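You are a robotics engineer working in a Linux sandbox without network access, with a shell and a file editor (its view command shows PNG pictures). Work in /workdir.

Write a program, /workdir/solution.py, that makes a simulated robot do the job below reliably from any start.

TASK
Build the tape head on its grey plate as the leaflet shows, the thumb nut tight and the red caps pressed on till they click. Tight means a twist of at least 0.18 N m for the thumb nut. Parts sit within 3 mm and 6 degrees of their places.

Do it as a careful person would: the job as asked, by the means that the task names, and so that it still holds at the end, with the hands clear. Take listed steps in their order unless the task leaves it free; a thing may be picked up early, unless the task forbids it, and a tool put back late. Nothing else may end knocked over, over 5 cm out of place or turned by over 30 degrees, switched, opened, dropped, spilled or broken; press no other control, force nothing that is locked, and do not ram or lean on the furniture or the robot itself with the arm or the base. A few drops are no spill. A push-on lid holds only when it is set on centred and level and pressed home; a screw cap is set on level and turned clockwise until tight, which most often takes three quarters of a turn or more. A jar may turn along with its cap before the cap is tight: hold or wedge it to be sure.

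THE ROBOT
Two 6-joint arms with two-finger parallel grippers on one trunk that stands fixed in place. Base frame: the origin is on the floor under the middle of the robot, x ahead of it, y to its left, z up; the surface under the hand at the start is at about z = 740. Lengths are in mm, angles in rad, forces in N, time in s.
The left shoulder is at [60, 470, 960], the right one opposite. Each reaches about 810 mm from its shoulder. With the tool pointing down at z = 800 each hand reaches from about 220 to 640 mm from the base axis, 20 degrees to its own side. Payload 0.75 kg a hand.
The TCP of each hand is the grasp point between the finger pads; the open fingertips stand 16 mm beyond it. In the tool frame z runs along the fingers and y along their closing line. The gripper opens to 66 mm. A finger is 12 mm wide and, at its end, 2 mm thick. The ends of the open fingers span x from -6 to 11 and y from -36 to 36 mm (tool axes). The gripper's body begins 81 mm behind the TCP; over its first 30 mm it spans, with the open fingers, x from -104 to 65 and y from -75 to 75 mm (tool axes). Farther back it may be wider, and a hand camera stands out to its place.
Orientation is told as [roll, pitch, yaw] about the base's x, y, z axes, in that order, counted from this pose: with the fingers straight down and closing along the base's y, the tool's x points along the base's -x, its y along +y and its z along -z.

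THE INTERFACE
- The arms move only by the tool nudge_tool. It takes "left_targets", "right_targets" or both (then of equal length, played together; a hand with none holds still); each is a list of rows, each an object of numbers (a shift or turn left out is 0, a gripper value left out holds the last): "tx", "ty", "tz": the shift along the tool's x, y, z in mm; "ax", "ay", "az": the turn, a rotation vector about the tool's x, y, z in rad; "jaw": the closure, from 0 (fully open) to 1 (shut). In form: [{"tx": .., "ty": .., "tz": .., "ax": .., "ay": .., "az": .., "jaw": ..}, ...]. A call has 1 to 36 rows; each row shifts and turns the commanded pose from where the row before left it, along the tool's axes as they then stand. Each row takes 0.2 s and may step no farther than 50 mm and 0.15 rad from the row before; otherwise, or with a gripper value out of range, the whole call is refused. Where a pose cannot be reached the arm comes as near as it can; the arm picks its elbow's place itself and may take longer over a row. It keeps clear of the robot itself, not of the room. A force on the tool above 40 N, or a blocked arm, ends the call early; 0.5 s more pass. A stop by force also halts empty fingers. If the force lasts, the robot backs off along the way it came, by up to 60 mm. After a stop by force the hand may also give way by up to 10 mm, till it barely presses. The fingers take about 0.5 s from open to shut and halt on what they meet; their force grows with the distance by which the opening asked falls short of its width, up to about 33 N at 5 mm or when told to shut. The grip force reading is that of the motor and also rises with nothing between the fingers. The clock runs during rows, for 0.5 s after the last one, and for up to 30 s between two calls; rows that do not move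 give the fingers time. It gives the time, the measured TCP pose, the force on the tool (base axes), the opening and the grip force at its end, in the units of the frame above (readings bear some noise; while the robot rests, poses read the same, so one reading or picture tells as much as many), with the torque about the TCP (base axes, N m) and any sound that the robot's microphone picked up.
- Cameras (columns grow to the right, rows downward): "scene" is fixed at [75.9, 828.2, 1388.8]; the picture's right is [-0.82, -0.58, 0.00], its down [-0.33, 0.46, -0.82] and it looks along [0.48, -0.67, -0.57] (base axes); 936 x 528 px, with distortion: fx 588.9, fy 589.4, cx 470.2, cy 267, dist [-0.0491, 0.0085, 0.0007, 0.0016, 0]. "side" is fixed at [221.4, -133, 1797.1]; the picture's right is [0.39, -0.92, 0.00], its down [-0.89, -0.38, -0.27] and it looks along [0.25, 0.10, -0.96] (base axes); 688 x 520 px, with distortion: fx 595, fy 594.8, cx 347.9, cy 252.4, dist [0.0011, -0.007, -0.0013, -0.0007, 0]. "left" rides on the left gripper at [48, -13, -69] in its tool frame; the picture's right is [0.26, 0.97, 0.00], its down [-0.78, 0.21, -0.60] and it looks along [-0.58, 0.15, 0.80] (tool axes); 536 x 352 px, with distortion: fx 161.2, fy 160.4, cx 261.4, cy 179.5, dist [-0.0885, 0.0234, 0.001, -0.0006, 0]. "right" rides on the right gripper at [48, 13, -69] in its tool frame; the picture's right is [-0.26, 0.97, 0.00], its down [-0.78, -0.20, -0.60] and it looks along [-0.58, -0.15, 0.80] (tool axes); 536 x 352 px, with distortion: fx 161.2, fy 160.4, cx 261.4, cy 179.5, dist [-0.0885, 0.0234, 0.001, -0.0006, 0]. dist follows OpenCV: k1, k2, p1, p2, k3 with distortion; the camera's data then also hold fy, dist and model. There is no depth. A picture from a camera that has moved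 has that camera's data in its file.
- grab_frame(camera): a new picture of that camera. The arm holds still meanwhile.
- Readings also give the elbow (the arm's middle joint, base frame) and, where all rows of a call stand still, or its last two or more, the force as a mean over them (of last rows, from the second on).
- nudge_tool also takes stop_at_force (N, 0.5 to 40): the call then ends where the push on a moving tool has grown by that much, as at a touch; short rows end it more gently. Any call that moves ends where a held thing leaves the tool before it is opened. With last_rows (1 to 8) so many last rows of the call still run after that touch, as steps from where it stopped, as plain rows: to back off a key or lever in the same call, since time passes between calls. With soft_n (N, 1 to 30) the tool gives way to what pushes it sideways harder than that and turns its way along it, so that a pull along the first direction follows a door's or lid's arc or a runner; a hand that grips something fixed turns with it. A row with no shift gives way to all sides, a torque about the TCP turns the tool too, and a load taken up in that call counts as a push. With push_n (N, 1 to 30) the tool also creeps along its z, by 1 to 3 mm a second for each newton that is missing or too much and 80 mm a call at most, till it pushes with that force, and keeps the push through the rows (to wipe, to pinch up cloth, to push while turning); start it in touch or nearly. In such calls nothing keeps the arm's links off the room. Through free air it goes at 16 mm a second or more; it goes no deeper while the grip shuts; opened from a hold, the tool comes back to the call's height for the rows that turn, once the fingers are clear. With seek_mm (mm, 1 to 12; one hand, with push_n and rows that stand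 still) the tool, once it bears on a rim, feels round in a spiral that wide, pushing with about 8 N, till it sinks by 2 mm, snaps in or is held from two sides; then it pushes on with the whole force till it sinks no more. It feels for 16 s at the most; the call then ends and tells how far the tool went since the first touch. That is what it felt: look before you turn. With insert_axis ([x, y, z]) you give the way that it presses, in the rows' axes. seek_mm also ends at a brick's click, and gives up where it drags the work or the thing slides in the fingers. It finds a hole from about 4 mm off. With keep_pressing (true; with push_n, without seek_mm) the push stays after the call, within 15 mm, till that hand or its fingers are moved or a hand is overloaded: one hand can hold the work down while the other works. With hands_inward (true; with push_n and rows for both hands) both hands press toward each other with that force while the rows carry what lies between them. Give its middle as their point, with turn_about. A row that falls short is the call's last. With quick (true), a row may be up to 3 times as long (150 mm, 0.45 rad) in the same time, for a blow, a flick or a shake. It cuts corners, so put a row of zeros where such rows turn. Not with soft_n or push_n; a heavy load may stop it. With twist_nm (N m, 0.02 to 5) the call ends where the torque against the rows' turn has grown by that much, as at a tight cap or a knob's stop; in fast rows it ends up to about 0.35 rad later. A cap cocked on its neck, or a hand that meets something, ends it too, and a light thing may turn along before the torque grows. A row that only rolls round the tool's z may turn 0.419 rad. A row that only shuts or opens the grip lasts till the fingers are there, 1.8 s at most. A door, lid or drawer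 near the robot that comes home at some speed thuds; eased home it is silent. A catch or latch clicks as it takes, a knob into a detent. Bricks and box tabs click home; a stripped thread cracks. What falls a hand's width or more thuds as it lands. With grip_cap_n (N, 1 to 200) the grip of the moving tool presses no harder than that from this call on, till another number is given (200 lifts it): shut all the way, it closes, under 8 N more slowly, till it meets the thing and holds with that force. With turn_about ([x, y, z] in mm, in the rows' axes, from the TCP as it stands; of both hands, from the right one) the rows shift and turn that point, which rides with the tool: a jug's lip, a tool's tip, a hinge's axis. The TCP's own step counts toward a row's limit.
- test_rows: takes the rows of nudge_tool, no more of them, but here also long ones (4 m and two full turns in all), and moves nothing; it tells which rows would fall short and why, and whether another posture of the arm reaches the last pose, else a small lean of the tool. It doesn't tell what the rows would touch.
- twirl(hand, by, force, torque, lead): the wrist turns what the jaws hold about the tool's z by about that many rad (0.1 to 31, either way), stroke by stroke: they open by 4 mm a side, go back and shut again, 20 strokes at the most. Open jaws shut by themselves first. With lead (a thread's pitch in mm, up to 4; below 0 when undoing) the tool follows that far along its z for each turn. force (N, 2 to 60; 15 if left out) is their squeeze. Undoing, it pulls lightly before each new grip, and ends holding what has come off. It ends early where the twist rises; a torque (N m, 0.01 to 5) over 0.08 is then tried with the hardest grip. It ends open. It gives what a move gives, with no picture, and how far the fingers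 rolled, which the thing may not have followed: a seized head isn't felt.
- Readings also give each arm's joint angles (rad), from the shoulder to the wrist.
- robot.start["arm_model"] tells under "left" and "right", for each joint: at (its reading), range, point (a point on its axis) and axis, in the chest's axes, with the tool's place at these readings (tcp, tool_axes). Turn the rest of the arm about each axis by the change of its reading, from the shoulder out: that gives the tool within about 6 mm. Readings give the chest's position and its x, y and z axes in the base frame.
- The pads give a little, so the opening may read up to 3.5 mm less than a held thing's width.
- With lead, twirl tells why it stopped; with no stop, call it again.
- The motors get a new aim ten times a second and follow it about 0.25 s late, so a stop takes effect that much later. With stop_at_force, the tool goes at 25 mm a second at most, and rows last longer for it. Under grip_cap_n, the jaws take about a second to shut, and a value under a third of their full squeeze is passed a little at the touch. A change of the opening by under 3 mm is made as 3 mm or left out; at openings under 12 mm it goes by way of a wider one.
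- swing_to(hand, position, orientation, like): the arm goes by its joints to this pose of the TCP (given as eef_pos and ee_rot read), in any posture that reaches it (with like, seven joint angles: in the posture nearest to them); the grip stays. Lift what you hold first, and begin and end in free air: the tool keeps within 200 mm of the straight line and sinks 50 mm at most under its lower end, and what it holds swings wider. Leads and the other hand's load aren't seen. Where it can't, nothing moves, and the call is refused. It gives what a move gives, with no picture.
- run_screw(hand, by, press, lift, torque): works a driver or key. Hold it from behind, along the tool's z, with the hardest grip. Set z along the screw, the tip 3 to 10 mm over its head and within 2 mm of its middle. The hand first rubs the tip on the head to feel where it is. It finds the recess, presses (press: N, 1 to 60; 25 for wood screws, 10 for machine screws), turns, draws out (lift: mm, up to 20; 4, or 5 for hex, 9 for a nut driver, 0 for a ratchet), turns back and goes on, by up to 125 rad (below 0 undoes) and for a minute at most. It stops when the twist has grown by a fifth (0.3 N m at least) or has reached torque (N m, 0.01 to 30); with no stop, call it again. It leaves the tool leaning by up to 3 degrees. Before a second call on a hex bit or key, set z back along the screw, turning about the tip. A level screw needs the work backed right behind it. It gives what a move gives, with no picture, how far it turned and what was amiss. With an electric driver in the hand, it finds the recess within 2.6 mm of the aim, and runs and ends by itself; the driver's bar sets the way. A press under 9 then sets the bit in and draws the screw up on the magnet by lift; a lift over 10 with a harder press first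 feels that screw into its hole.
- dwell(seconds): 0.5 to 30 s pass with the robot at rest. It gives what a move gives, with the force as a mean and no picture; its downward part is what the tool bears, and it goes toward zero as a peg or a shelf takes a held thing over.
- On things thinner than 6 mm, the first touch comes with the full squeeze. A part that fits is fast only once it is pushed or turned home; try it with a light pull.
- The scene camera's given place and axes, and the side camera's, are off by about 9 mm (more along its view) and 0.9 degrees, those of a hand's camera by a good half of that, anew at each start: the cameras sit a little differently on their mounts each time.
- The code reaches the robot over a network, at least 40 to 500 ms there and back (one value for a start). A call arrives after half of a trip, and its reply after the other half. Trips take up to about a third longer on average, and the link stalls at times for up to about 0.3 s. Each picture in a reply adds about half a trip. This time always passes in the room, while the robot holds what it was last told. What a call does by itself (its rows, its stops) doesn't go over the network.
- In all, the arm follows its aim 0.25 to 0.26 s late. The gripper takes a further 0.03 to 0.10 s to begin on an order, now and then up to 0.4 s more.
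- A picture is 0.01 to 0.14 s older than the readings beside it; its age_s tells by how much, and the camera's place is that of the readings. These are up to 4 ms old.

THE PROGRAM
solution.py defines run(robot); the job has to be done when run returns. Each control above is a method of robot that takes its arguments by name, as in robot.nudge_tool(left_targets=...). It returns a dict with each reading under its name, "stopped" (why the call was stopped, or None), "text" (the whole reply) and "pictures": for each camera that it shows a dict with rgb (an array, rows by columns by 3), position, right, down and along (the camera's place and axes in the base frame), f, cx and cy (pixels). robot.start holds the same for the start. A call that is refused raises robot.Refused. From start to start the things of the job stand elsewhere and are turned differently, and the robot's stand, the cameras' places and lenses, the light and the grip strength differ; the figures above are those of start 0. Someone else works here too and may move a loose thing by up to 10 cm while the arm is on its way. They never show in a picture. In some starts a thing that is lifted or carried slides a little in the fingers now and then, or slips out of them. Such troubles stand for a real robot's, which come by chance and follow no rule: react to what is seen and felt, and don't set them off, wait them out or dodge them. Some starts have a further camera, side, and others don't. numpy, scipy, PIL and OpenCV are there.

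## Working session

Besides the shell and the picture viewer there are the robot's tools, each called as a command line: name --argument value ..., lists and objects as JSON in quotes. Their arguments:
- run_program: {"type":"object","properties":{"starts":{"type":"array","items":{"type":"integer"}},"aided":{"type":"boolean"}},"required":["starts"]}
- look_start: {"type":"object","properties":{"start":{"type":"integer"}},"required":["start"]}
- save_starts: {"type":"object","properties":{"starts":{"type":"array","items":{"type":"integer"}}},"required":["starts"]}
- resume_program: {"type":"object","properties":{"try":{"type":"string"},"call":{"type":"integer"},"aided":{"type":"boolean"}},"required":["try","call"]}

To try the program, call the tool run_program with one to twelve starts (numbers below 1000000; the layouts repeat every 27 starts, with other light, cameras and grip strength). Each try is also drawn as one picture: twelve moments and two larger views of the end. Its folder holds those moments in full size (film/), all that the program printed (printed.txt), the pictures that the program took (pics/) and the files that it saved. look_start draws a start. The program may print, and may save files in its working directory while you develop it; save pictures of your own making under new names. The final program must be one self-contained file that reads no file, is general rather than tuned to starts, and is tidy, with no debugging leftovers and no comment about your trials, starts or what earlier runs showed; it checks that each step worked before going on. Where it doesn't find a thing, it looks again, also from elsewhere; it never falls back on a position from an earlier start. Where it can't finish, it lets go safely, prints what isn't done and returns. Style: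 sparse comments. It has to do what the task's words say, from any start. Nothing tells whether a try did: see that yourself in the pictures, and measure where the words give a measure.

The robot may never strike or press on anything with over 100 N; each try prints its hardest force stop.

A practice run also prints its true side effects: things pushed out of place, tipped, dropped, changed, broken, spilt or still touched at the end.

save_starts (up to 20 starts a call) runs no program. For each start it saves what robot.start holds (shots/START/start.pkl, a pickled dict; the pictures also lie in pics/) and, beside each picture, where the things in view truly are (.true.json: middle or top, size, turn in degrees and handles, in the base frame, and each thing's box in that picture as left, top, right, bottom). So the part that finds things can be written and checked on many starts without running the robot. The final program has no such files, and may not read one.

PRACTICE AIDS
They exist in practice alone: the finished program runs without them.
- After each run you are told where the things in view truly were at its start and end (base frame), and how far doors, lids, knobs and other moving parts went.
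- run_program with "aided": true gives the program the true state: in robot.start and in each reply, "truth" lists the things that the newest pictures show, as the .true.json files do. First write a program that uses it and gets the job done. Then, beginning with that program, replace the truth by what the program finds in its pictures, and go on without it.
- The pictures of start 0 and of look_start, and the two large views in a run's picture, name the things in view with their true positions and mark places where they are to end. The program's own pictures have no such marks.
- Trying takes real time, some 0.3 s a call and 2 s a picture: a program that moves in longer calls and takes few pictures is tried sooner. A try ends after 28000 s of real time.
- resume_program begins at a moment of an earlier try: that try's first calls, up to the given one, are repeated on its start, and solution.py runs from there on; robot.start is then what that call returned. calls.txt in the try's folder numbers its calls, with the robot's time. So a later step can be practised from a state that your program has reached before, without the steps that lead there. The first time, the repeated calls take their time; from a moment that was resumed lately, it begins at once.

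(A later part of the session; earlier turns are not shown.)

```bash
cd /workdir && cat src/a_geom.py src/b_things.py src/c_view.py src/d_world.py
```

```text
"""Builds the tape head with two soft arms, guided by their hand cameras.

Lengths are in mm, and heights count from the bench top. Poses are 4 x 4 matrices; small
changes of a pose are six numbers, a shift in mm and a rotation vector in mrad.
"""
import functools
import itertools

import cv2
import numpy as np
from scipy.spatial import ConvexHull
from scipy.spatial.transform import Rotation

BENCH = 740.0
X, Y, Z = range(3)


# ---------------------------------------------------------------- geometry

def shift(x=0.0, y=0.0, z=0.0):
    pose = np.eye(4)
    pose[:3, 3] = x, y, z
    return pose


def turn(axis, angle):
    pose, i, j = np.eye(4), (axis + 1) % 3, (axis + 2) % 3
    pose[i, i] = pose[j, j] = np.cos(angle)
    pose[j, i] = np.sin(angle)
    pose[i, j] = -pose[j, i]
    return pose


def change(six):
    pose = shift(*six[:3])
    pose[:3, :3] = cv2.Rodrigues(np.asarray(six[3:], float) / 1000)[0]
    return pose


def as_six(pose):
    return np.r_[pose[:3, 3], Rotation.from_matrix(pose[:3, :3]).as_rotvec() * 1000]


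def inv(pose):
    back = np.eye(4)
    back[:3, :3] = pose[:3, :3].T
    back[:3, 3] = -pose[:3, 3] @ pose[:3, :3]
    return back


def carry(pose, points):
    return points @ pose[:3, :3].T + pose[:3, 3]


def norm(vectors):
    return np.sqrt(np.sum(np.square(vectors), -1))


def wrap(angle, period=2 * np.pi):
    return (angle + period / 2) % period - period / 2


def tilt_of(pose):
    return np.arccos(np.clip(pose[Z, Z], -1, 1))


def astray(pose):
    """Whether a part does not stand plainly on the bench."""
    return tilt_of(pose) > 0.12 or pose[Z, 3] > 3


def circle(count):
    angle = np.arange(count) * 2 * np.pi / count
    return np.stack([np.cos(angle), np.sin(angle), 0 * angle], 1)


def line(a, b, step=2.5):
    a, b = np.asarray(a, float), np.asarray(b, float)
    count = max(2, int(norm(b - a) / step))
    return a + (np.arange(count)[:, None] + 0.5) / count * (b - a)


def slopes(pose_at, state, slots, frame):
    """How a pose changes, in the axes of frame, with the given slots of the state."""
    before, after = inv(frame), inv(pose_at(state)) @ frame
    out = np.zeros((6, len(state)))
    for slot in slots:
        moved = state.copy()
        moved[slot] += 1e-4
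        d = (before @ pose_at(moved) @ after - np.eye(4)) * 1e4
        out[:, slot] = d[0, 3], d[1, 3], d[2, 3], d[2, 1] * 1e3, d[0, 2] * 1e3, d[1, 0] * 1e3
    return out


class Tube:
    """An upright cylinder. Its edges: b(ottom), t(op), s(ides), h(ole), u(nder hole); faint ones in capitals."""

    def __init__(self, low, high, radius, bore=0.0, edges='btsh', at=(0.0, 0.0)):
        self.low, self.high, self.radius, self.bore = low, high, radius, bore
        self.edges, self.at = edges, np.array([*at, 0.0])
        around = circle(int(8 + radius * 0.7))
        levels = np.linspace(low, high, 2 + int((high - low) / 9))
        self.skin = np.vstack([self.at + around * radius + (0, 0, z) for z in levels])

    def outline(self, eye, faint):
        """Yields edge points with their tangents and outward directions."""
        edges = self.edges.lower() if faint else self.edges
        for edge, out, up in (('b', 1, -1), ('t', 1, 1), ('h', -1, 1), ('u', -1, -1)):
            radius, z = self.radius if out > 0 else self.bore, self.high if up > 0 else self.low
            if edge in edges and radius and (out > 0 or up * (eye[Z] - z) > 0):
                around = circle(int(np.clip(radius * 3, 20, 90)))
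                yield (self.at + around * radius + (0, 0, z), np.cross((0, 0, 1), around),
                       around * out + (0, 0, up))
        away = (eye - self.at)[:2]
        if 's' in edges and norm(away) > self.radius:
            for side in (1, -1):
                angle = np.arctan2(away[1], away[0]) + side * np.arccos(self.radius / norm(away))
                out = np.array([np.cos(angle), np.sin(angle), 0])
                foot = self.at + out * self.radius
                yield line(foot + (0, 0, self.low), foot + (0, 0, self.high), 2), (0, 0, 1), out

    def hides(self, points, eye, grow):
        ray = eye - points + 1e-9
        a = (self.low - grow - points[:, Z]) / ray[:, Z]
        b = (self.high + grow - points[:, Z]) / ray[:, Z]
        enter, leave = np.maximum(np.minimum(a, b), 0), np.minimum(np.maximum(a, b), 1)
        start, ray = (points - self.at)[:, :2], ray[:, :2]
        nearest = np.clip(-np.sum(start * ray, 1) / np.sum(ray * ray, 1), enter, leave)
        least, first, last = (norm(start + t[:, None] * ray) for t in (nearest, enter, leave))
        return (leave > enter) & (least < self.radius + grow) & (np.maximum(first, last) > self.bore - grow)

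    def gap(self, points):
        reach = norm((points - self.at)[:, :2])
        inward = self.bore - reach if self.bore else -np.inf
        return np.maximum(np.maximum(reach - self.radius, inward),
                          np.maximum(self.low - points[:, Z], points[:, Z] - self.high))


class Hull:
    """A convex solid, with crisp edges given as (from, to, outward direction)."""

    def __init__(self, corners, edges=()):
        self.skin, self.edges = np.array(corners, float), edges
        self.planes = np.unique(ConvexHull(self.skin).equations.round(4), axis=0)

    def outline(self, eye, faint):
        for a, b, out in self.edges:
            along = np.subtract(b, a)
            yield line(a, b, 1.5 + norm(along) / 100), along / norm(along), out

    def hides(self, points, eye, grow):
        height = points @ self.planes[:, :3].T + self.planes[:, 3] - grow
        rate = (eye - points) @ self.planes[:, :3].T + 1e-9
        enter = np.where(rate < 0, -height / rate, 0).max(1)
        leave = np.where(rate > 0, -height / rate, 1).min(1)
        return np.minimum(leave, 1) > np.maximum(enter, 0)

    def gap(self, points):
        return (points @ self.planes[:, :3].T + self.planes[:, 3]).max(1)


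def box(xs, ys, zs, edges='', pose=np.eye(4), step=None):
    spans, crisp = np.array([xs, ys, zs], float), []
    for axis, ends in itertools.product(range(3), itertools.product((0, 1), repeat=2)):
        if ('s' if axis == Z else 'bt'[ends[1]]) in edges:
            others, pair, out = [k for k in range(3) if k != axis], np.zeros((2, 3)), np.zeros(3)
            pair[:, axis], pair[:, others] = spans[axis], spans[others, ends]
            out[others] = 2 * np.array(ends) - 1
            crisp.append((*carry(pose, pair), pose[:3, :3] @ out))
    solid = Hull(carry(pose, np.array(list(itertools.product(*spans)))), crisp)
    if step:
        grid = [np.linspace(a, b, 2 + int((b - a) / step)) for a, b in spans]
        solid.skin = carry(pose, np.array(list(itertools.product(*grid))))
    return solid


# ---------------------------------------------------------------- the things of the job

class Kind:
    """A shape with its colour and, for a part, where the finger pads take it."""

    def __init__(self, name, tint, solids, width=0.0, grip_height=0.0, depth=6.0, aside=0.0, play=10.0):
        self.name, self.tint, self.solids = name, tint, solids
        self.width, self.grip_height, self.depth, self.aside, self.play = width, grip_height, depth, aside, play
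        self.skin = np.vstack([solid.skin for solid in solids])
        self.height, self.radius = self.skin[:, Z].max(), norm(self.skin[:, :2]).max()
        first = solids[0]
        self.mark = first.skin.mean(0) * (1, 1, 0.3) if isinstance(first, Hull) else np.array([0, 0.78 * first.radius, first.high])

    def resting(self, tilt, heading=0.0):
        """The pose with its top tilted toward heading, its middle over the origin and its lowest point on the ground."""
        pose = turn(Z, heading) @ turn(Y, tilt) @ shift(z=-self.height / 2)
        return shift(z=-carry(pose, self.skin)[:, Z].min()) @ pose


SPINDLE, POCKET = (0.0, 60.0), (-40.0, -104.0)
NEAR_POST, MIDDLE_POST, END_POST = (-36.0, -52.0), (42.0, -28.0), (36.0, -98.0)
MAT, PLATE_TOP, SPINDLE_TOP, POST_TOP, POCKET_TOP = 1.2, 13.7, 98.5, 70.0, 25.3

PLATE = Kind('plate', 'grey', [
    box((-68, 68), (-125, 125), (0, PLATE_TOP), 'bts', step=12),
    Tube(PLATE_TOP, 81, 6, 0, 'bs', SPINDLE), Tube(81, SPINDLE_TOP, 4, 0, 's', SPINDLE),
    box((-16.5, 16.5), (-10.5, 10.5), (PLATE_TOP, POCKET_TOP), 't', shift(*POCKET), step=8),
    *[tube for post in (NEAR_POST, MIDDLE_POST, END_POST) for tube in (
        Tube(PLATE_TOP, 22, 7, 0, 'bts', post), Tube(22, 61, 5, 0, 'ts', post),
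        Tube(61, POST_TOP, 4, 0, 'ts', post))]])
LEAFLET = Kind('leaflet', 'pale', [
    box((0, 2), (-210, 210), (0, 300), 'bs', turn(Y, 0.349), step=14),
    box((2, 145), (-210, 210), (0, 3), 'b', step=20),
    Hull([(x, y, z) for x, z in ((3, 0), (145, 0), (55, 145)) for y in (-190, 190)])])
ROBOT_BASE = box((-200, 165), (-298, 298), (-100, 65))
WALL = Kind('wall', 'grey', [box((0, 40), (-900, 900), (0, 900), 'b')])
RING = Kind('brake ring', 'brown', [Tube(0, 10.2, 22, 6.15)], 43, 7, 4.5)
HUB = Kind('reel hub', 'dark', [Tube(0, 3.4, 60, 0, 'bt'), Tube(3.4, 29, 36.5, 34.2, 'tsh'),
                                Tube(3.4, 33.7, 11.8, 6.15, 'th')], 23.6, 26, 8, play=6)
ROLL = Kind('tape roll', 'brown', [Tube(0, 30.3, 54.9, 37.3)], 17.6, 25, 5, aside=46.1, play=7)
DISC = Kind('clamp disc', 'blue', [Tube(0, 3.4, 45.8, 0, 'bt'), Tube(3.4, 15.3, 14.5, 6.1, 'bth')], 29, 11, 5)
SLEEVE = Kind('spacer sleeve', 'pale', [Tube(0, 11.8, 11.1, 6.2, 'thBSU')], 22, 7.5, 5)
NUT = Kind('thumb nut', 'brass', [Tube(5.4, 17, 15.2, 4.2, 'thBS'), Tube(0, 5.4, 9.3, 4.2, 'BSU')], 30, 12, 6)
GUIDE = Kind('guide roller', 'pale', [Tube(0, 4, 14.2, 0, 'bT'), Tube(4, 35, 11, 0, 's'),
                                      Tube(35, 38, 14.2, 5.25, 'thB')], 28, 26, 6)
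PINCH = Kind('pinch roller', 'dark', [Tube(1.2, 36.8, 15.8, 0, 'bts'), Tube(36.8, 37.8, 8, 5.25, 'th')], 32, 25, 8)
CAP = Kind('red cap', 'red', [Tube(0, 11.9, 9.1, 0, 'bts'), Tube(11.9, 13.8, 7.1, 0, 't')], 18, 8, 5)
WIPER = Kind('felt wiper', 'felt', [box((-7, 7), (-12.8, 12.8), (0, 45.6), 'bts', step=7)], 26, 34, 8)
NUT_TWIST = 0.18
PARTS = {RING: 1, HUB: 1, ROLL: 1, DISC: 1, SLEEVE: 1, NUT: 1, PINCH: 1, GUIDE: 2, CAP: 3, WIPER: 1}


class Site:
    """A part's place on the plate, with the heights of its foot: home, meeting its pin, and as low as it is carried."""

    def __init__(self, kind, at, seat, entry, stop=None):
        self.kind, self.at, self.seat, self.entry, self.stop = kind, at, seat, entry, stop or seat
        self.caught = entry - min(6, (entry - self.stop) / 2)
        self.part, self.fast = None, kind not in (NUT, CAP)

    @property
    def done(self):
        return self.part is not None and self.fast


def leaflet_steps():
    posts = NEAR_POST, MIDDLE_POST, END_POST
    return [Site(RING, SPINDLE, 14, SPINDLE_TOP), Site(HUB, SPINDLE, 24, SPINDLE_TOP), Site(ROLL, SPINDLE, 27.5, 53, 35),
            Site(DISC, SPINDLE, 58, SPINDLE_TOP), Site(SLEEVE, SPINDLE, 74, SPINDLE_TOP),
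            Site(NUT, SPINDLE, 86, SPINDLE_TOP, 92.5),
            *[Site(kind, post, 24, POST_TOP) for kind, post in zip((PINCH, GUIDE, GUIDE), posts)],
            *[Site(CAP, post, 63, POST_TOP, 64) for post in posts], Site(WIPER, POCKET, 14, POCKET_TOP)]


@functools.lru_cache(maxsize=64)
def fingers(opening):
    """Two wedges and their thumb loops, in the tool frame."""
    wedges, loops = [], []
    for side in (1, -1):
        def point(x, out, back):
            return x, side * (opening / 2 + out), 16 - back
        far = [point(-1.79 - 0.356 * back, 0.08 + 0.098 * back, back) for back in (2, 58)]
        near = [point(7.96 + 0.203 * back, 2.23 + 0.429 * back, back) for back in (2, 44)]
        tip = [point(x, 0, 0) for x in (1, 6.6)]
        wedges.append(Hull([point(x, out, back) for back in (0, 62) for x in (-1.8 - 0.356 * back, 8 + 0.203 * back)
                            for out in (0.08 + 0.098 * back, 2.23 + 0.46 * back)],
                           [(*far, (-1, -side, 0)), (*near, (1, side, 0)), (*tip, (0, -side, 1))]))
        loops.append(Hull([point(x, out, back) for out in (7, 36)
                           for x, back in ((14, 46), (22, 51), (26, 62), (22, 90), (-24, 90), (-24, 62))]))
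    return wedges, loops


FINGERTIP = np.array([5.0, 0, 16])
HAND = [box((-28, 24), (-72, 72), (-112, -74)), box((22, 65), (-26, 26), (-95, -58)), box((-40, 40), (-42, 42), (-240, -110)),
        Hull([(x, y, z) for x, z in ((-25, -100), (-104, -94), (-118, -122), (-80, -143), (-25, -130)) for y in (-23, 23)])]

# ---------------------------------------------------------------- pictures

class View:
    """One picture of a hand camera, with its colours sorted into tints."""

    def __init__(self, picture):
        self.lens = [picture[key] for key in ('f', 'fy', 'cx', 'cy')] + list(picture['dist'][:4])
        self.rgb = cv2.GaussianBlur(np.asarray(picture['rgb'], np.float32), (0, 0), 0.6)
        self.rows, self.columns = self.rgb.shape[:2]
        some = self.rgb[::3, ::3].reshape(-1, 3)
        most, least = some.max(1), some.min(1)
        neutral = some[(most > 70) & (most < 245) & (least > 0.7 * most)]
        cast = np.median(neutral / neutral.mean(1, keepdims=True), 0) if len(neutral) > 200 else 1
        hue, saturation, value = cv2.split(cv2.cvtColor(self.rgb / np.float32(cast), cv2.COLOR_RGB2HSV))
        green = (hue > 130) & (hue < 195)
        bench = green & (saturation > 0.4) & (value > 40)
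        value = value / (np.percentile(value[bench], 60) if bench.sum() > 500 else 125)
        colour, warm = (saturation - 0.3) * value, (hue + 30) % 360 - 30
        bench = green & (colour > 0.07)
        dull = ~bench & (colour < 0.1)
        yellow = (warm > 30) & (warm < 110) & (saturation > 0.1) & (value > 0.45)
        masks = {'bench': bench, 'grey': dull, 'dark': dull & (value < 0.85), 'pale': dull & (value > 0.55),
                 'red': (warm < 12) & (saturation > 0.3) & (value > 0.3),
                 'brown': (warm > 5) & (warm < 50) & (saturation > 0.2) & (value > 0.2),
                 'blue': (hue > 200) & (hue < 250) & (saturation > 0.4) & (value > 0.4),
                 'brass': yellow | (self.rgb[..., :2].min(2) > 240), 'felt': yellow | dull & (value < 0.5), 'finger': dull & (value < 0.6)}
        self.tints = {name: cv2.GaussianBlur(mask.astype(np.float32), (0, 0), 0.7) for name, mask in masks.items()}

    def pixels(self, points):
        fx, fy, cx, cy, k1, k2, p1, p2 = self.lens
        depth = np.maximum(points[..., Z], 1e-3)
        x, y = np.clip(points[..., X] / depth, -5, 5), np.clip(points[..., Y] / depth, -5, 5)
        r2 = x * x + y * y
        k = 1 + k1 * r2 + k2 * r2 * r2
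        return np.stack([fx * (x * k + 2 * p1 * x * y + p2 * (r2 + 2 * x * x)) + cx,
                         fy * (y * k + p1 * (r2 + 2 * y * y) + 2 * p2 * x * y) + cy], -1)

    def shows(self, pixels):
        u, v = pixels[..., 0], pixels[..., 1]
        return (u > 5) & (u < self.columns - 6) & (v > 5) & (v < self.rows - 6)

    @staticmethod
    def sample(image, pixels, method=cv2.INTER_LINEAR):
        return cv2.remap(image, pixels.astype(np.float32), None, method, borderMode=cv2.BORDER_REPLICATE)

    def across(self, image, pixels, normals, reach):
        """Profiles of the image across an edge, from inside to outside in half pixels."""
        steps = np.arange(-int(2 * reach), int(2 * reach) + 1) / 2
        middle = pixels[:, None] + steps[:, None] * normals[:, None]
        beside = (normals[:, ::-1] * (1, -1))[:, None]
        return steps, sum(self.sample(image, middle + k * beside, cv2.INTER_CUBIC) for k in (-1, 0, 1)) / 3


def peak(steps, strength, reach):
    """The place and height of the best peak within reach in each profile."""
    off, before, after = steps / reach[:, None], np.roll(strength, 1, 1), np.roll(strength, -1, 1)
    heights = strength * ((strength >= before) & (strength >= after) & (np.abs(off) <= 1))
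    best = np.arange(len(strength)), np.argmax(heights * np.exp(-0.5 * off ** 2), 1)
    between = 0.5 * (before - after)[best] / np.minimum((before - 2 * strength + after)[best], -1e-6)
    return steps[best[1]] + np.clip(between, -1, 1) / 2, heights[best]


class Track:
    """The edges of one body in one view, and how they pull on its pose before the camera."""

    def __init__(self, view, body, slope):
        self.view, self.body, self.slope = view, body, slope
        self.count, self.match, self.size, self.vacant, self.spread, self.chosen_at = 0, 0.0, 0.0, 0.0, 0.0, np.inf

    def select(self, pose, blinds, framed=True):
        """Picks the edge points in sight; blinds are (pose, solids, margin) of what may hide them."""
        solids, eye = self.body.kind.solids, inv(pose)[:3, 3]
        edges = [np.broadcast_arrays(*edge) for solid in solids for edge in solid.outline(eye, self.body.fallen)]
        points, tangents, outward = (np.vstack(part) for part in zip(*edges))
        if not self.body.parent and not self.body.fallen:
            points[:, Z] = np.maximum(points[:, Z], MAT)
        seen = carry(pose, points)
        keep = np.nonzero(self.view.shows(self.view.pixels(seen)) & (seen[:, Z] > 20) | (not framed))[0]
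        for solid in solids:
            keep = keep[~solid.hides(points[keep], eye, -0.15)]
        for other, hiders, margin in blinds:
            back = inv(other)
            for solid in hiders:
                keep = keep[~solid.hides(carry(back, seen[keep]), back[:3, 3], margin)]
        self.points, self.tangents, self.outward = points[keep], tangents[keep], outward[keep]
        beyond = self.points + 0.8 * self.outward
        self.rim = ~np.any([solid.hides(2 * beyond - eye, eye, -0.15) for solid in solids], 0)
        self.count, self.chosen_at = len(keep), pose[:3, 3]

    @property
    def merit(self):
        return np.where(self.good, 1, -1.5).sum()

    def verdict(self):
        """How much this view speaks for the body being there, from -1 to 1."""
        return (2 * self.match - 1) * min(1, self.size / (12 + self.body.kind.radius))

    def project(self, pose):
        seen = carry(pose, self.points)
        pixels = self.view.pixels(seen)
        rates = np.stack([self.view.pixels(seen + step) - pixels for step in np.eye(3) * 0.01], 2) * 100
        along, out = (np.einsum('nij,nj->ni', rates, v @ pose[:3, :3].T) for v in (self.tangents, self.outward))
        normals = along[:, ::-1] * (1, -1) / (norm(along)[:, None] + 1e-9)
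        normals *= np.where(np.sum(normals * out, 1) < 0, -1, 1)[:, None]
        pull = np.einsum('nij,ni->nj', rates, normals)
        return pixels, normals, np.hstack([pull, np.cross(seen, pull) / 1000]), np.minimum(norm(along), 1.2)

    def measure(self, pose, doubt, widest, narrowing):
        """Normal equations for a change of pose. Far edges are sought by tint, near ones by contrast."""
        view, tint = self.view, self.body.kind.tint
        pixels, normals, rows, spacing = self.project(pose)
        spread = np.sqrt(np.maximum(np.sum(rows @ doubt * rows, 1), 0))
        reach = np.maximum(np.minimum(2.5 * spread + 1.5, widest) * narrowing, 1.5)
        steps, mask = view.across(view.tints[tint], pixels, normals, reach.max() + 2.5)
        miss, height = peak(steps, -np.gradient(mask, axis=1), reach)
        trust = (self.rim & (height > 0.07)) * 1.0
        near = np.nonzero(reach < 3)[0]
        if len(near):
            steps, colours = view.across(view.rgb, pixels[near], normals[near], 5)
            slope = 2 * np.gradient(colours, axis=1)
            on_bench, green = peak(steps, slope @ ((0, 1, -1) if tint == 'blue' else (-1, 1, 0)), reach[near])
            anywhere, contrast = peak(steps, norm(slope), reach[near])
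            outside = view.sample(view.tints['bench'], (pixels[near] + (on_bench[:, None] + 2) * normals[near])[None])[0]
            clear = self.rim[near] & (outside > 0.5) & (green > 8)
            miss[near] = np.where(clear, on_bench, anywhere)
            trust[near] = np.where(clear, 1, 0.6 * (contrast > 10))
        scale = np.maximum(0.35, reach / 4)
        weight = trust * spacing / 4 / (scale ** 2 + miss ** 2)
        self.pixels, self.spread, self.good = pixels, np.median(spread), (trust > 0) & (np.abs(miss) < 0.8)
        within = np.array([pixels - depth * normals for depth in (1.5, 3)])
        inside, empty = view.sample(view.tints[tint], within).max(0) > 0.4, view.sample(view.tints['bench'], within).min(0) > 0.5
        self.size = max(spacing[self.rim].sum(), 1e-6)
        self.match, self.vacant = (np.sum(flags * self.rim * spacing) / self.size for flags in (self.good & inside, empty))
        return rows.T @ (weight[:, None] * rows), rows.T @ (weight * miss)


# ---------------------------------------------------------------- where things are

STANDING = np.array([1, 1, 0.02, 0.05, 0.05, 0.05])


class Body:
    """A thing that stands on the bench, or rides on a parent: the plate or an arm."""

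    def __init__(self, kind, slots, parent=None, fallen=False):
        self.kind, self.slots, self.parent, self.fallen = kind, slots, parent, fallen
        self.base, self.belief = np.eye(4), 0.0

    def pose_at(self, state):
        pose = self.base @ change(state[self.slots])
        return self.parent.pose_at(state) @ pose if self.parent else pose

    def all_slots(self):
        return np.r_[self.slots, self.parent.slots] if self.parent else self.slots


def agreement(tracks):
    """The share of the expected outlines that is seen."""
    return sum(track.match * track.size for track in tracks.values()) / (sum(track.size for track in tracks.values()) + 10)


class World:
    """One Kalman filter over the errors of both arms and the poses of all bodies."""

    def __init__(self):
        self.state, self.cover, self.bodies = np.zeros(0), np.zeros((0, 0)), []
        self.unused, self.dice = [], np.random.default_rng(0)

    def new_slots(self, sigmas):
        slots = len(self.state) + np.arange(len(sigmas))
        self.state, self.cover = np.pad(self.state, (0, len(sigmas))), np.pad(self.cover, (0, len(sigmas)))
        self.loosen(slots, sigmas)
        return slots

    def loosen(self, slots, sigmas, keep=1.0):
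        self.state[slots] *= keep
        self.cover[slots] *= keep
        self.cover[:, slots] *= keep
        self.cover[slots, slots] += np.square(sigmas)

    def pose(self, thing):
        return thing.pose_at(self.state)

    def put(self, body, pose, sigmas, parent=None):
        body.parent, body.base = parent, inv(self.pose(parent)) @ pose if parent else pose
        self.loosen(body.slots, sigmas, keep=0.0)

    def add(self, kind, pose, sigmas):
        body = Body(kind, self.unused.pop() if self.unused else self.new_slots(np.zeros(6)))
        self.put(body, pose, sigmas)
        self.bodies.append(body)
        return body

    def remove(self, body):
        self.bodies.remove(body)
        self.unused.append(body.slots)

    def is_free(self, kind, pose):
        core = carry(pose, kind.skin * 0.7 + (0, 0, 3))
        return all(solid.gap(carry(inv(self.pose(body)), core)).min() > 0 for body in self.bodies for solid in body.kind.solids)

    def blinds(self, arm, state, body=None):
        """What stands before or near a body as the camera sees it, in the camera's frame."""
        back = inv(arm.camera_at(state))
        out = [(back @ arm.pose_at(state), arm.wedges + arm.loops, 0.8)]
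        aim = (back @ body.pose_at(state))[:3, 3] if body else None
        for other in self.bodies:
            pose = back @ other.pose_at(state)
            if body:
                spans = sum((b.kind.radius + b.kind.height) / norm(c) for b, c in ((body, aim), (other, pose[:3, 3])))
                if other is body or norm(aim / norm(aim) - pose[:3, 3] / norm(pose[:3, 3])) > spans:
                    continue
            out.append((pose, other.kind.solids, 0.8 if other.parent is arm else 0.4))
        return out

    def fit(self, view, arm, bodies, cover=None, widest=24, guess=None):
        """The state, its covariance and the tracks that the view would give; nothing is kept."""
        cover = self.cover if cover is None else cover
        state, known = (self.state if guess is None else guess).copy(), np.linalg.inv(cover)
        for _ in range(3):
            camera = arm.camera_at(state)
            own = slopes(arm.camera_at, state, arm.slots, camera)
            tracks = [Track(view, body, slopes(body.pose_at, state, body.all_slots(), camera) - own) for body in bodies]
            for narrowing in (1, 0.75, 0.55, 0.4, 0.28, 0.2, 0.13, 0.09, 0.06, 0.06):
                back, weight, pull = inv(arm.camera_at(state)), known.copy(), known @ (self.state - state)
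                for track in tracks:
                    pose = back @ track.body.pose_at(state)
                    if norm(pose[:3, 3] - track.chosen_at) > 3:
                        track.select(pose, self.blinds(arm, state, track.body) if track.body is not arm.jaws else [])
                    if track.count >= 6:
                        a, b = track.measure(pose, track.slope @ cover @ track.slope.T, widest, narrowing)
                        weight += track.slope.T @ a @ track.slope
                        pull += track.slope.T @ b
                state = state + np.linalg.solve(weight, pull)
            if norm(as_six(back @ camera)[3:]) < 10:
                break
        cover = np.linalg.inv(weight)
        return state, (cover + cover.T) / 2, {track.body: track for track in tracks if track.count >= 6}

    def accept(self, state, cover):
        """Large corrections are not quite linear, and so leave some doubt behind."""
        self.state, self.cover = state, cover + np.diag(0.08 * (state - self.state)) ** 2

    def learn(self, view, arm, bodies):
        """Takes in a view, leaving out the bodies that don't match it, and returns the tracks."""
        state, cover, tracks = self.fit(view, arm, bodies)
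        if tracks and np.median([track.spread for track in tracks.values()]) > 3:
            for _ in range(24):
                if agreement(tracks) > 0.65:
                    break
                guess = self.state + 1.5 * np.linalg.cholesky(self.cover) @ self.dice.standard_normal(len(state))
                other = self.fit(view, arm, bodies, guess=guess)
                print('   restart %.2f %.2f' % (agreement(tracks), agreement(other[2])))  #D
                if agreement(other[2]) > max(0.5, agreement(tracks) + 0.1):
                    state, cover, tracks = other
        matching = [body for body, track in tracks.items() if track.match > 0.3]
        if any(track.good.sum() > 3 for body, track in tracks.items() if body not in matching):
            state, cover, again = self.fit(view, arm, matching, guess=state if agreement(tracks) > 0.5 else None)
            tracks.update(again)
        self.accept(state, cover)
        return tracks
```

```bash
cd /workdir && cat src/e_arm.py src/f_room.py src/g_plan.py src/z_run.py
```

```text
# ---------------------------------------------------------------- the arms

UPPER_ARM, FOREARM, WRIST = 305.86, 300.03, 199.75
FLANGE = shift(WRIST) @ turn(Y, np.pi / 2)
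DOWN = turn(Y, np.pi)
JOINT_LOW = np.array([-3.0, -1.5, 0.2, -2.9, 0.15, -2.9])
JOINT_HIGH = np.array([3.0, 1.41, 2.85, 2.9, 2.12, 2.9])
LEAST_ELBOW = 0.35
MOUNTS = {'left': (48, -12.6, -69.1, -543.6, -418.4, 1264.0), 'right': (48, 12.6, -69.1, -448.3, -582.4, 1758.8)}
ROW_KEYS = ('tx', 'ty', 'tz', 'ax', 'ay', 'az')


def forward(q):
    """The tool's pose from the shoulder. q: yaw, lean of the upper arm, elbow, roll, wrist, twist."""
    return (turn(Z, q[0]) @ turn(Y, q[1] - np.pi / 2) @ shift(UPPER_ARM) @ turn(Y, q[2]) @ shift(FOREARM)
            @ turn(X, q[3]) @ turn(Y, q[4]) @ turn(X, q[5]) @ FLANGE)


def backward(pose):
    pose = pose @ inv(FLANGE)
    x, y, z = pose[:3, 3]
    elbow = np.arccos(np.clip((x * x + y * y + z * z - UPPER_ARM ** 2 - FOREARM ** 2) / (2 * UPPER_ARM * FOREARM), -1, 1))
    yaw = np.arctan2(y, x)
    lean = np.arctan2(np.hypot(x, y), z) - np.arctan2(FOREARM * np.sin(elbow), UPPER_ARM + FOREARM * np.cos(elbow))
    rest = inv(turn(Z, yaw) @ turn(Y, lean + elbow - np.pi / 2)) @ pose
    return np.array([yaw, lean, elbow, np.arctan2(rest[1, 0], -rest[2, 0]), np.arccos(np.clip(rest[0, 0], -1, 1)),
                     np.arctan2(rest[0, 1], rest[0, 2])])


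def jacobian(q):
    """Shift (mm) and turn (rad) of the tool per rad of each joint, in the base's axes."""
    here = forward(q)
    return slopes(forward, q, range(6), shift(*here[:3, 3])) / np.array([1, 1, 1, 1e3, 1e3, 1e3])[:, None]


def displaced(q, offset):
    """Joints that shift the tool by about offset while the wrist stays as it is."""
    goal, q = forward(q)[:3, 3] + offset, q.copy()
    for _ in range(5):
        rates = jacobian(q)[:3, :3]
        q[:3] += np.linalg.solve(rates.T @ rates + 1500 * np.eye(3), rates.T @ (goal - forward(q)[:3, 3]))
    return q


def weight_levers(q):
    """Roughly the torque (N m) that the arm's own weight puts on each joint."""
    upper, fore = np.sin(q[1]), np.sin(q[1] + q[2])
    hand = fore * np.cos(q[4]) + np.cos(q[1] + q[2]) * np.cos(q[3]) * np.sin(q[4])
    return np.array([0, 7.5 * upper + 4 * fore + 0.7 * hand, 4 * fore + 0.7 * hand,
                     -0.7 * fore * np.sin(q[3]) * np.sin(q[4]),
                     0.7 * (fore * np.cos(q[3]) * np.cos(q[4]) + np.cos(q[1] + q[2]) * np.sin(q[4])), 0])


class Linkage:
    """An arm's joint readings, and the errors that lie between them and the true pose of its tool."""

    RESIDUE = np.array([0.5, 0.5, 0.5, 2, 2, 2])

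    def __init__(self, world, name):
        self.world, self.name = world, name
        self.side = 1 if name == 'left' else -1
        self.shoulder = shift(60, 470 * self.side, 960 - BENCH)
        self.offsets, self.flex, self.stand, self.tip, self.residue, self.mount = groups = [
            world.new_slots(sigmas) for sigmas in ([35, 35, 35, 70, 45, 50], [0.01, 3, 3, 10, 10, 0.01], [3, 3, 4, 6, 6, 3],
                                                   [1, 0.5, 1, 4, 4, 4], self.RESIDUE, [5, 5, 5, 6, 6, 6])]
        self.slots = np.concatenate(groups)
        # The joints' offsets turn the tool by degrees but shift it by millimetres only.
        rates = jacobian(backward(inv(self.shoulder) @ shift(350, 300 * self.side, 150) @ DOWN))[:3] / 1000
        block = np.ix_(self.offsets, self.offsets)
        world.cover[block] = np.linalg.inv(np.linalg.inv(world.cover[block]) + rates.T @ rates / 7 ** 2)
        self.jaws = Body(None, world.new_slots(np.full(6, 0.01)), self)
        self.looked_from = None

    def read(self, reply):
        """Blends the joint angles with the tool's pose, as both readings bear noise."""
        angles = np.array(reply[self.name + '_joint angles'])[[0, 1, 3, 4, 5, 6]]
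        q = angles * (-self.side, 1, 1, -self.side, 1, -self.side) + (0, 0.1955, -0.1957, 0, -0.0005, 0)
        told = shift(*reply[self.name + '_eef_pos']) @ shift(z=-BENCH)
        told[:3, :3] = Rotation.from_euler('xyz', reply[self.name + '_ee_rot']).as_matrix() @ DOWN[:3, :3]
        self.told = told = inv(self.shoulder) @ told
        here, noise = forward(q), np.array([0.2, 0.2, 0.2, 1e-3, 1e-3, 1e-3])
        miss = np.r_[told[:3, 3] - here[:3, 3], as_six(told @ inv(here))[3:] / 1000] / noise
        rates = jacobian(q) / noise[:, None]
        self.q = q + np.linalg.solve(rates.T @ rates + np.eye(6) / 5e-4 ** 2, rates.T @ miss)
        self.opening = reply[self.name + '_gripper_width']
        self.wedges, self.loops = fingers(self.opening)
        self.jaws.kind = Kind('fingers', 'finger', self.wedges)

    def bend(self, state, q):
        return (state[self.offsets] + state[self.flex] * weight_levers(q)) / 1000

    def pose_at(self, state, q=None):
        q = self.q if q is None else q
        return (self.shoulder @ change(state[self.stand]) @ forward(q + self.bend(state, q))
                @ change(state[self.tip] + state[self.residue]))

    def camera_at(self, state):
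        return self.pose_at(state) @ change(state[self.mount] * (1, 1, 1, 0, 0, 0)) @ change(MOUNTS[self.name]) \
            @ change(state[self.mount] * (0, 0, 0, 1, 1, 1))

    def joints_for(self, pose):
        state = self.world.state
        q = backward(inv(self.shoulder @ change(state[self.stand])) @ pose @ inv(change(state[self.tip] + state[self.residue])))
        return q - self.bend(state, q - self.bend(state, q))

    def reachable(self, pose):
        """The pose, tilted about the TCP as far as it takes to keep the elbow from straightening."""
        outward = np.arctan2(*(pose[:2, 3] - self.shoulder[:2, 3])[::-1])
        frame = shift(*pose[:3, 3]) @ turn(Z, outward)
        for tilt in np.arange(0, 0.3, 0.005):
            tilted = frame @ turn(Y, -tilt) @ inv(frame) @ pose
            if self.joints_for(tilted)[2] > LEAST_ELBOW:
                break
        return tilted

    def age(self):
        """The part of the error that no model explains holds only near where it was seen."""
        here = forward(self.q)
        moved = as_six(inv(self.looked_from) @ here) if self.looked_from is not None else np.zeros(6)
        keep = 0.85 * np.exp(-norm(moved[:3]) / 150 - norm(moved[3:]) / 700)
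        self.world.loosen(self.residue, self.RESIDUE * np.sqrt(1 - keep ** 2), keep)
        self.looked_from = here


class Stopped(Exception):
    """A move ended early."""


class Arm(Linkage):
    """Moves a linkage. Its joints are soft, so each is aimed past its goal by its sag and friction."""

    FRICTION = np.array([3, 10, 7, 2, 4, 3]) / 1000
    SAG = np.array([0, 1.7, 1.8, 0, 0, 0]) / 1000
    STIFFNESS = np.array([100, 240, 230, 40, 110, 20.0])

    def __init__(self, robot, world, name, sounds):
        super().__init__(world, name)
        self.robot, self.sounds, self.held = robot, sounds, None
        self.trim = np.array([-self.FRICTION, self.FRICTION])
        self.take(robot.start)
        self.aim, self.adrift, self.shut = self.told, False, False

    @property
    def pose(self):
        return self.world.pose(self)

    def take(self, reply):
        self.read(reply)
        self.reply, self.force = reply, np.array(reply[self.name + '_force'])
        self.sounds.append(str(reply.get('heard') or ''))

    def swing(self, q):
        """An absolute move, after which the commanded pose is known again."""
        aim, self.adrift = forward(q - self.SAG * weight_levers(q)), False
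        goal = shift(z=BENCH) @ self.shoulder @ aim
        like = np.insert((q - (0, 0.1955, -0.1957, 0, 0, 0)) * (-self.side, 1, 1, -self.side, 1, -self.side), 2, 0)
        self.take(self.robot.swing_to(
            hand=self.name, position=goal[:3, 3].tolist(), like=like.tolist(),
            orientation=Rotation.from_matrix(goal[:3, :3] @ DOWN[:3, :3]).as_euler('xyz').tolist()))
        self.aim = aim
        self.check()

    def send(self, rows, **options):
        self.take(self.robot.nudge_tool(**{self.name + '_targets': rows}, **options))
        self.check()

    def check(self):
        """A stop, or a row that falls short, leaves the commanded pose known only roughly."""
        if self.reply['stopped'] or 'out of reach' in self.reply['text']:
            self.aim, self.adrift = self.told, True
        if self.reply['stopped']:
            raise Stopped(self.reply['stopped'])

    def follow(self, path, push=0.0, learn=True):
        """Runs through joint positions, a row each, and ends pushing down with push (N)."""
        if self.adrift:
            self.swing(self.q)
        sense, last, rows = np.zeros(6), self.q, []
        q_before = self.q  #D
        for q in [*path, path[-1]]:
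            sense, last = np.clip(sense + (q - last) / 1.5e-3, -1, 1), q
            extra = ((1 - sense) * self.trim[0] + (1 + sense) * self.trim[1]) / 2 - self.SAG * weight_levers(q)
            if push:
                extra = extra - jacobian(q)[Z] / 1000 * push / self.STIFFNESS
            goal, start = forward(q + extra), self.aim
            whole = as_six(inv(start) @ goal)
            count = 1 + int(max(norm(whole[:3]) / 45, norm(whole[3:]) / 140))
            for k in range(count):
                aim = start @ change(whole * (k + 1) / count)
                step = as_six(inv(self.aim) @ aim) / (1, 1, 1, 1e3, 1e3, 1e3)
                rows.append(dict(zip(ROW_KEYS, step.tolist())))
                self.aim = aim
        for first in range(0, len(rows), 36):
            self.send(rows[first:first + 36])
        if learn and not self.adrift:
            LOG.append((self.name, len(path), sense.copy(), path[-1] - self.q, self.trim.copy(), path[-1] - q_before, self.q.copy()))  #D
            miss = np.clip(path[-1] - self.q, -0.015, 0.015) * (np.abs(sense) > 0.6)
            self.trim += miss * np.where(np.array([sense < 0, sense > 0]), 0.8, 0.3)
            band = np.clip((self.trim[1] - self.trim[0]) / 2, 0.3 * self.FRICTION, 2.5 * self.FRICTION)
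            lead = np.where(sense > 0, self.trim[1] - band, self.trim[0] + band)
            self.trim = np.clip([lead - band, lead + band], -0.04, 0.04)

    def slide(self, goal, step=4.0, **options):
        """A straight move of the tool, by step (mm) a row."""
        start = self.pose
        whole = as_six(inv(start) @ self.reachable(goal))
        count = 1 + int(max(norm(whole[:3]), norm(whole[3:]) / 6) / step)
        self.follow([self.joints_for(start @ change(whole * (k + 1) / count)) for k in range(count)], **options)

    def settle(self, goal, within=0.4, tries=5):
        def miss():
            return norm((goal[:3, 3] - self.pose[:3, 3]) * (1, 1, 0.5))

        goal = self.reachable(goal)
        for _ in range(tries):
            if miss() < within and norm(as_six(inv(goal) @ self.pose)[3:]) < 15 * within:
                break
            self.slide(goal)
        if miss() > 3:
            raise Stopped('the hand does not get to its place')

    def roll(self, by, step=0.4, **options):
        """Turns the last joint alone, clockwise as the tool looks."""
        count = 1 + int(abs(by) / step)
        self.aim = self.aim @ turn(Z, by)
        self.send([{'az': by / count}] * count, **options)

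    def twist(self):
        """The torque against a clockwise roll, with the joint's friction in it."""
        return -np.dot(self.reply[self.name + '_moment'], self.told[:3, Z])

    def grip(self, opening):
        self.shut = opening == 0
        self.send([{'jaw': float(np.clip(1 - opening / 66, 0, 1))}])

    def view(self):
        self.age()
        return View(self.robot.grab_frame(camera=self.name)['pictures'][self.name])


# ---------------------------------------------------------------- keeping clear

def stance(place, heading, lean):
    """The tool at a place, turned to a heading and leaning that way about its closing line."""
    return shift(*place) @ turn(Z, heading) @ turn(Y, -lean) @ DOWN


def heading_of(pose):
    return np.arctan2(-pose[0, 1], pose[1, 1])


class Room:
    """The obstacles as they are known now, for one hand with a given opening and load."""

    def __init__(self, world, arm, opening, margin, load=None, ignore=()):
        self.arm, self.load = arm, load
        bodies = [body for body in world.bodies if body not in ignore and not isinstance(body.parent, Arm)]
        self.cloud = np.vstack([carry(world.pose(body), body.kind.skin) for body in bodies] + [[(0, 0, -999)]])
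        self.walls = [(inv(world.pose(body)), solid, 4 * (body.kind is WALL))
                      for body in bodies if body.kind in (WALL, LEAFLET) for solid in body.kind.solids]
        self.walls.append((np.eye(4), ROBOT_BASE, 15))
        wedges, loops = fingers(round(opening))
        self.solids = [(s, 2.0) for s in wedges] + [(s, min(5.0, margin)) for s in loops] + [(s, margin) for s in HAND]
        self.corners = np.vstack([solid.skin for solid, _ in self.solids])
        self.margins = np.concatenate([[size] * len(solid.skin) for solid, size in self.solids])

    def spare(self, tool):
        """The least room (mm) left beyond the margins, up to 25."""
        corners = carry(tool, self.corners)
        rooms = [np.where((self.margins > 2) | (corners[:, Z] < 0.5), corners[:, Z] - self.margins, 25)]
        rooms += [solid.gap(carry(back, corners)) - self.margins - extra for back, solid, extra in self.walls]
        near = carry(inv(tool), self.cloud)
        near = near[norm(near - (0, 0, -100)) < 215]
        rooms += [solid.gap(near) - margin for solid, margin in self.solids]
        if self.load:
            kind, pose = self.load
            rooms += [solid.gap(carry(inv(pose), near)) - 4 for solid in kind.solids]
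            rooms += [solid.gap(carry(back @ tool @ pose, kind.skin)) - 4 for back, solid, _ in self.walls]
            rooms.append(carry(tool @ pose, kind.skin)[:, Z] - 4)
        return min(25, np.concatenate(rooms).min())

    def route(self, start, goal):
        """Joint positions from start to goal: up, across and down, as low and direct as is clear."""
        def tool(q):
            return self.arm.pose_at(self.arm.world.state, q)

        a, b, best = tool(start)[:3, 3], tool(goal)[:3, 3], None
        allowed = min(0, self.spare(tool(start)), self.spare(tool(goal))) - 1
        options = itertools.product((0, 20, 45, 75, 110, 160), (0, 45, 100, 170, 250))
        for rise, back in sorted(options, key=lambda option: option[0] + 1.5 * option[1]):
            top = max(a[Z], b[Z]) + rise
            stops = [start, displaced(start, (-back, 0, top - a[Z])), displaced(goal, (-back, 0, top - b[Z])), goal]
            if any(np.any(q < JOINT_LOW) or np.any(q > JOINT_HIGH) for q in stops[1:3]):
                continue
            legs, room = [], 25
            for p, r in zip(stops, stops[1:]):
                count = int(np.ceil(np.abs((r - p) * (550, 550, 450, 200, 260, 180)).max() / 20))
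                legs.append([p + (r - p) * (k + 1) / count for k in range(count)])
            for pose in map(tool, itertools.chain(*legs)):
                apart = min(norm(pose[:2, 3] - a[:2]), norm(pose[:2, 3] - b[:2]))
                room = min(room, self.spare(pose) - min(8, apart / 5))
                if best and room <= best[0] or room < -30:
                    break
            else:
                up, across, down = legs
                best = room, up + across[:2] + across[2:-2][1::2] + across[2:][-2:] + down + [goal]
            if room >= allowed:
                break
        return best[1] if best and best[0] > allowed - 6 else None

# ---------------------------------------------------------------- choosing how to hold a part

LEANS = (0.0, 0.15, 0.3, 0.45, 0.6, 0.7, 0.75, 0.8, 0.85, 0.9)
SPINS = (0.0, *[side * spin for spin in (0.15, 0.3, 0.45, 0.6, 0.8, 1.0, 1.2, 1.45, 1.7, 2.0) for side in (1, -1)])


class Grasp:
    """A way to hold a part; tool is the tool's pose in a frame at the part's foot, facing its heading."""

    def __init__(self, arm, kind, lean, variant):
        self.arm, self.kind, self.lean = arm, kind, lean
        self.across, self.may_fit = kind is WIPER and variant < 0, kind is not NUT or lean < 0.2
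        self.width = 14 if self.across else kind.width
        self.opening = min(66, self.width + 2 * kind.play)
        floor = 3.4 if kind is DISC else 0
        height = max(kind.grip_height, floor + 2 + kind.depth * abs(np.cos(lean)) + 5 * abs(np.sin(lean)))
        height = np.interp(abs(lean), (1, 2.2), (height, kind.height - height))
        self.tool = stance((0, kind.aside * variant, height), 0, lean) @ shift(0 if kind is NUT else -2, 0, kind.depth - 16)

    def slack(self, along, across, up, about_along, about_across):
        """Sigmas for the held part's own axes, from those along and across the finger pads."""
        sigmas = np.array([along, across, up, about_along, about_across, 3])
        return sigmas[[1, 0, 2, 4, 3, 5]] if self.across else sigmas

    def at(self, place, heading):
        return place @ turn(Z, heading) @ self.tool

    def headings(self, place, outward):
        """The headings to try, in the place's own axes."""
        if self.kind is WIPER:
            return np.array([0, np.pi]) + self.across * np.pi / 2
        if tilt_of(place) > 0.12:
            return np.arctan2(place[Z, Y], place[Z, X]) + np.arange(32) * np.pi / 16
        return outward - heading_of(place) + np.array(SPINS)

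    def best_heading(self, room, place, rises):
        """(cost, heading) for the part at place, and lifted from there by each of the rises."""
        best, outward = (np.inf, None), np.arctan2(*(place[:2, 3] - self.arm.shoulder[:2, 3])[::-1])
        for heading in self.headings(place, outward):
            tool = self.at(place, heading)
            spin, lean, slant = wrap(heading_of(tool) - outward), tilt_of(tool @ DOWN), abs(tool[Z, Y])
            cost = 0.6 * spin ** 2 + (lean - 0.15) ** 2 + 10 * slant ** 2
            if cost > best[0] or abs(spin) > 2.2 or lean > 1.05 or slant > 0.25:
                continue
            tools = [shift(z=rise) @ tool for rise in rises]
            q = np.array([self.arm.joints_for(tool) for tool in tools])
            if np.any(q < JOINT_LOW + (0, 0, 0.22, 0, 0.07, 0)) or np.any(q > JOINT_HIGH - (0.05, 0.01, 0, 0.05, 0.05, 0.05)):
                continue
            strain = np.maximum(0, (6 * (q[:, 1].max() - 1.3), 0.95 - q[:, 2].min(), 0.7 - q[:, 4].min()))
            cost += 5 * strain @ strain
            if cost < best[0]:
                spare = min(room.spare(tool) for tool in tools)
                if spare > -2:
                    best = min(best, (cost + 1.5 * (max(0, 12 - spare) / 12) ** 2, heading), key=lambda pair: pair[0])
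        return best


def grasps(arms, kind, all_round=False):
    variants, steps = (1, -1) if kind in (ROLL, WIPER) else (1,), 6 if kind.radius > 20 else 16
    leans = np.arange(-steps, steps + 1) * 0.15 if all_round else LEANS
    return [Grasp(arm, kind, lean, variant) for arm in arms for lean in leans for variant in variants]



def run(robot):
    job = Job(robot)
    try:
        job.find_plate()
        job.search(job.missing, least=len(LOOKOUTS))
        for site in job.sites:
            job.fill(site)
    except (Lost, *job.mishaps) as trouble:
        print('Stopped:', trouble)
    job.leave()
```

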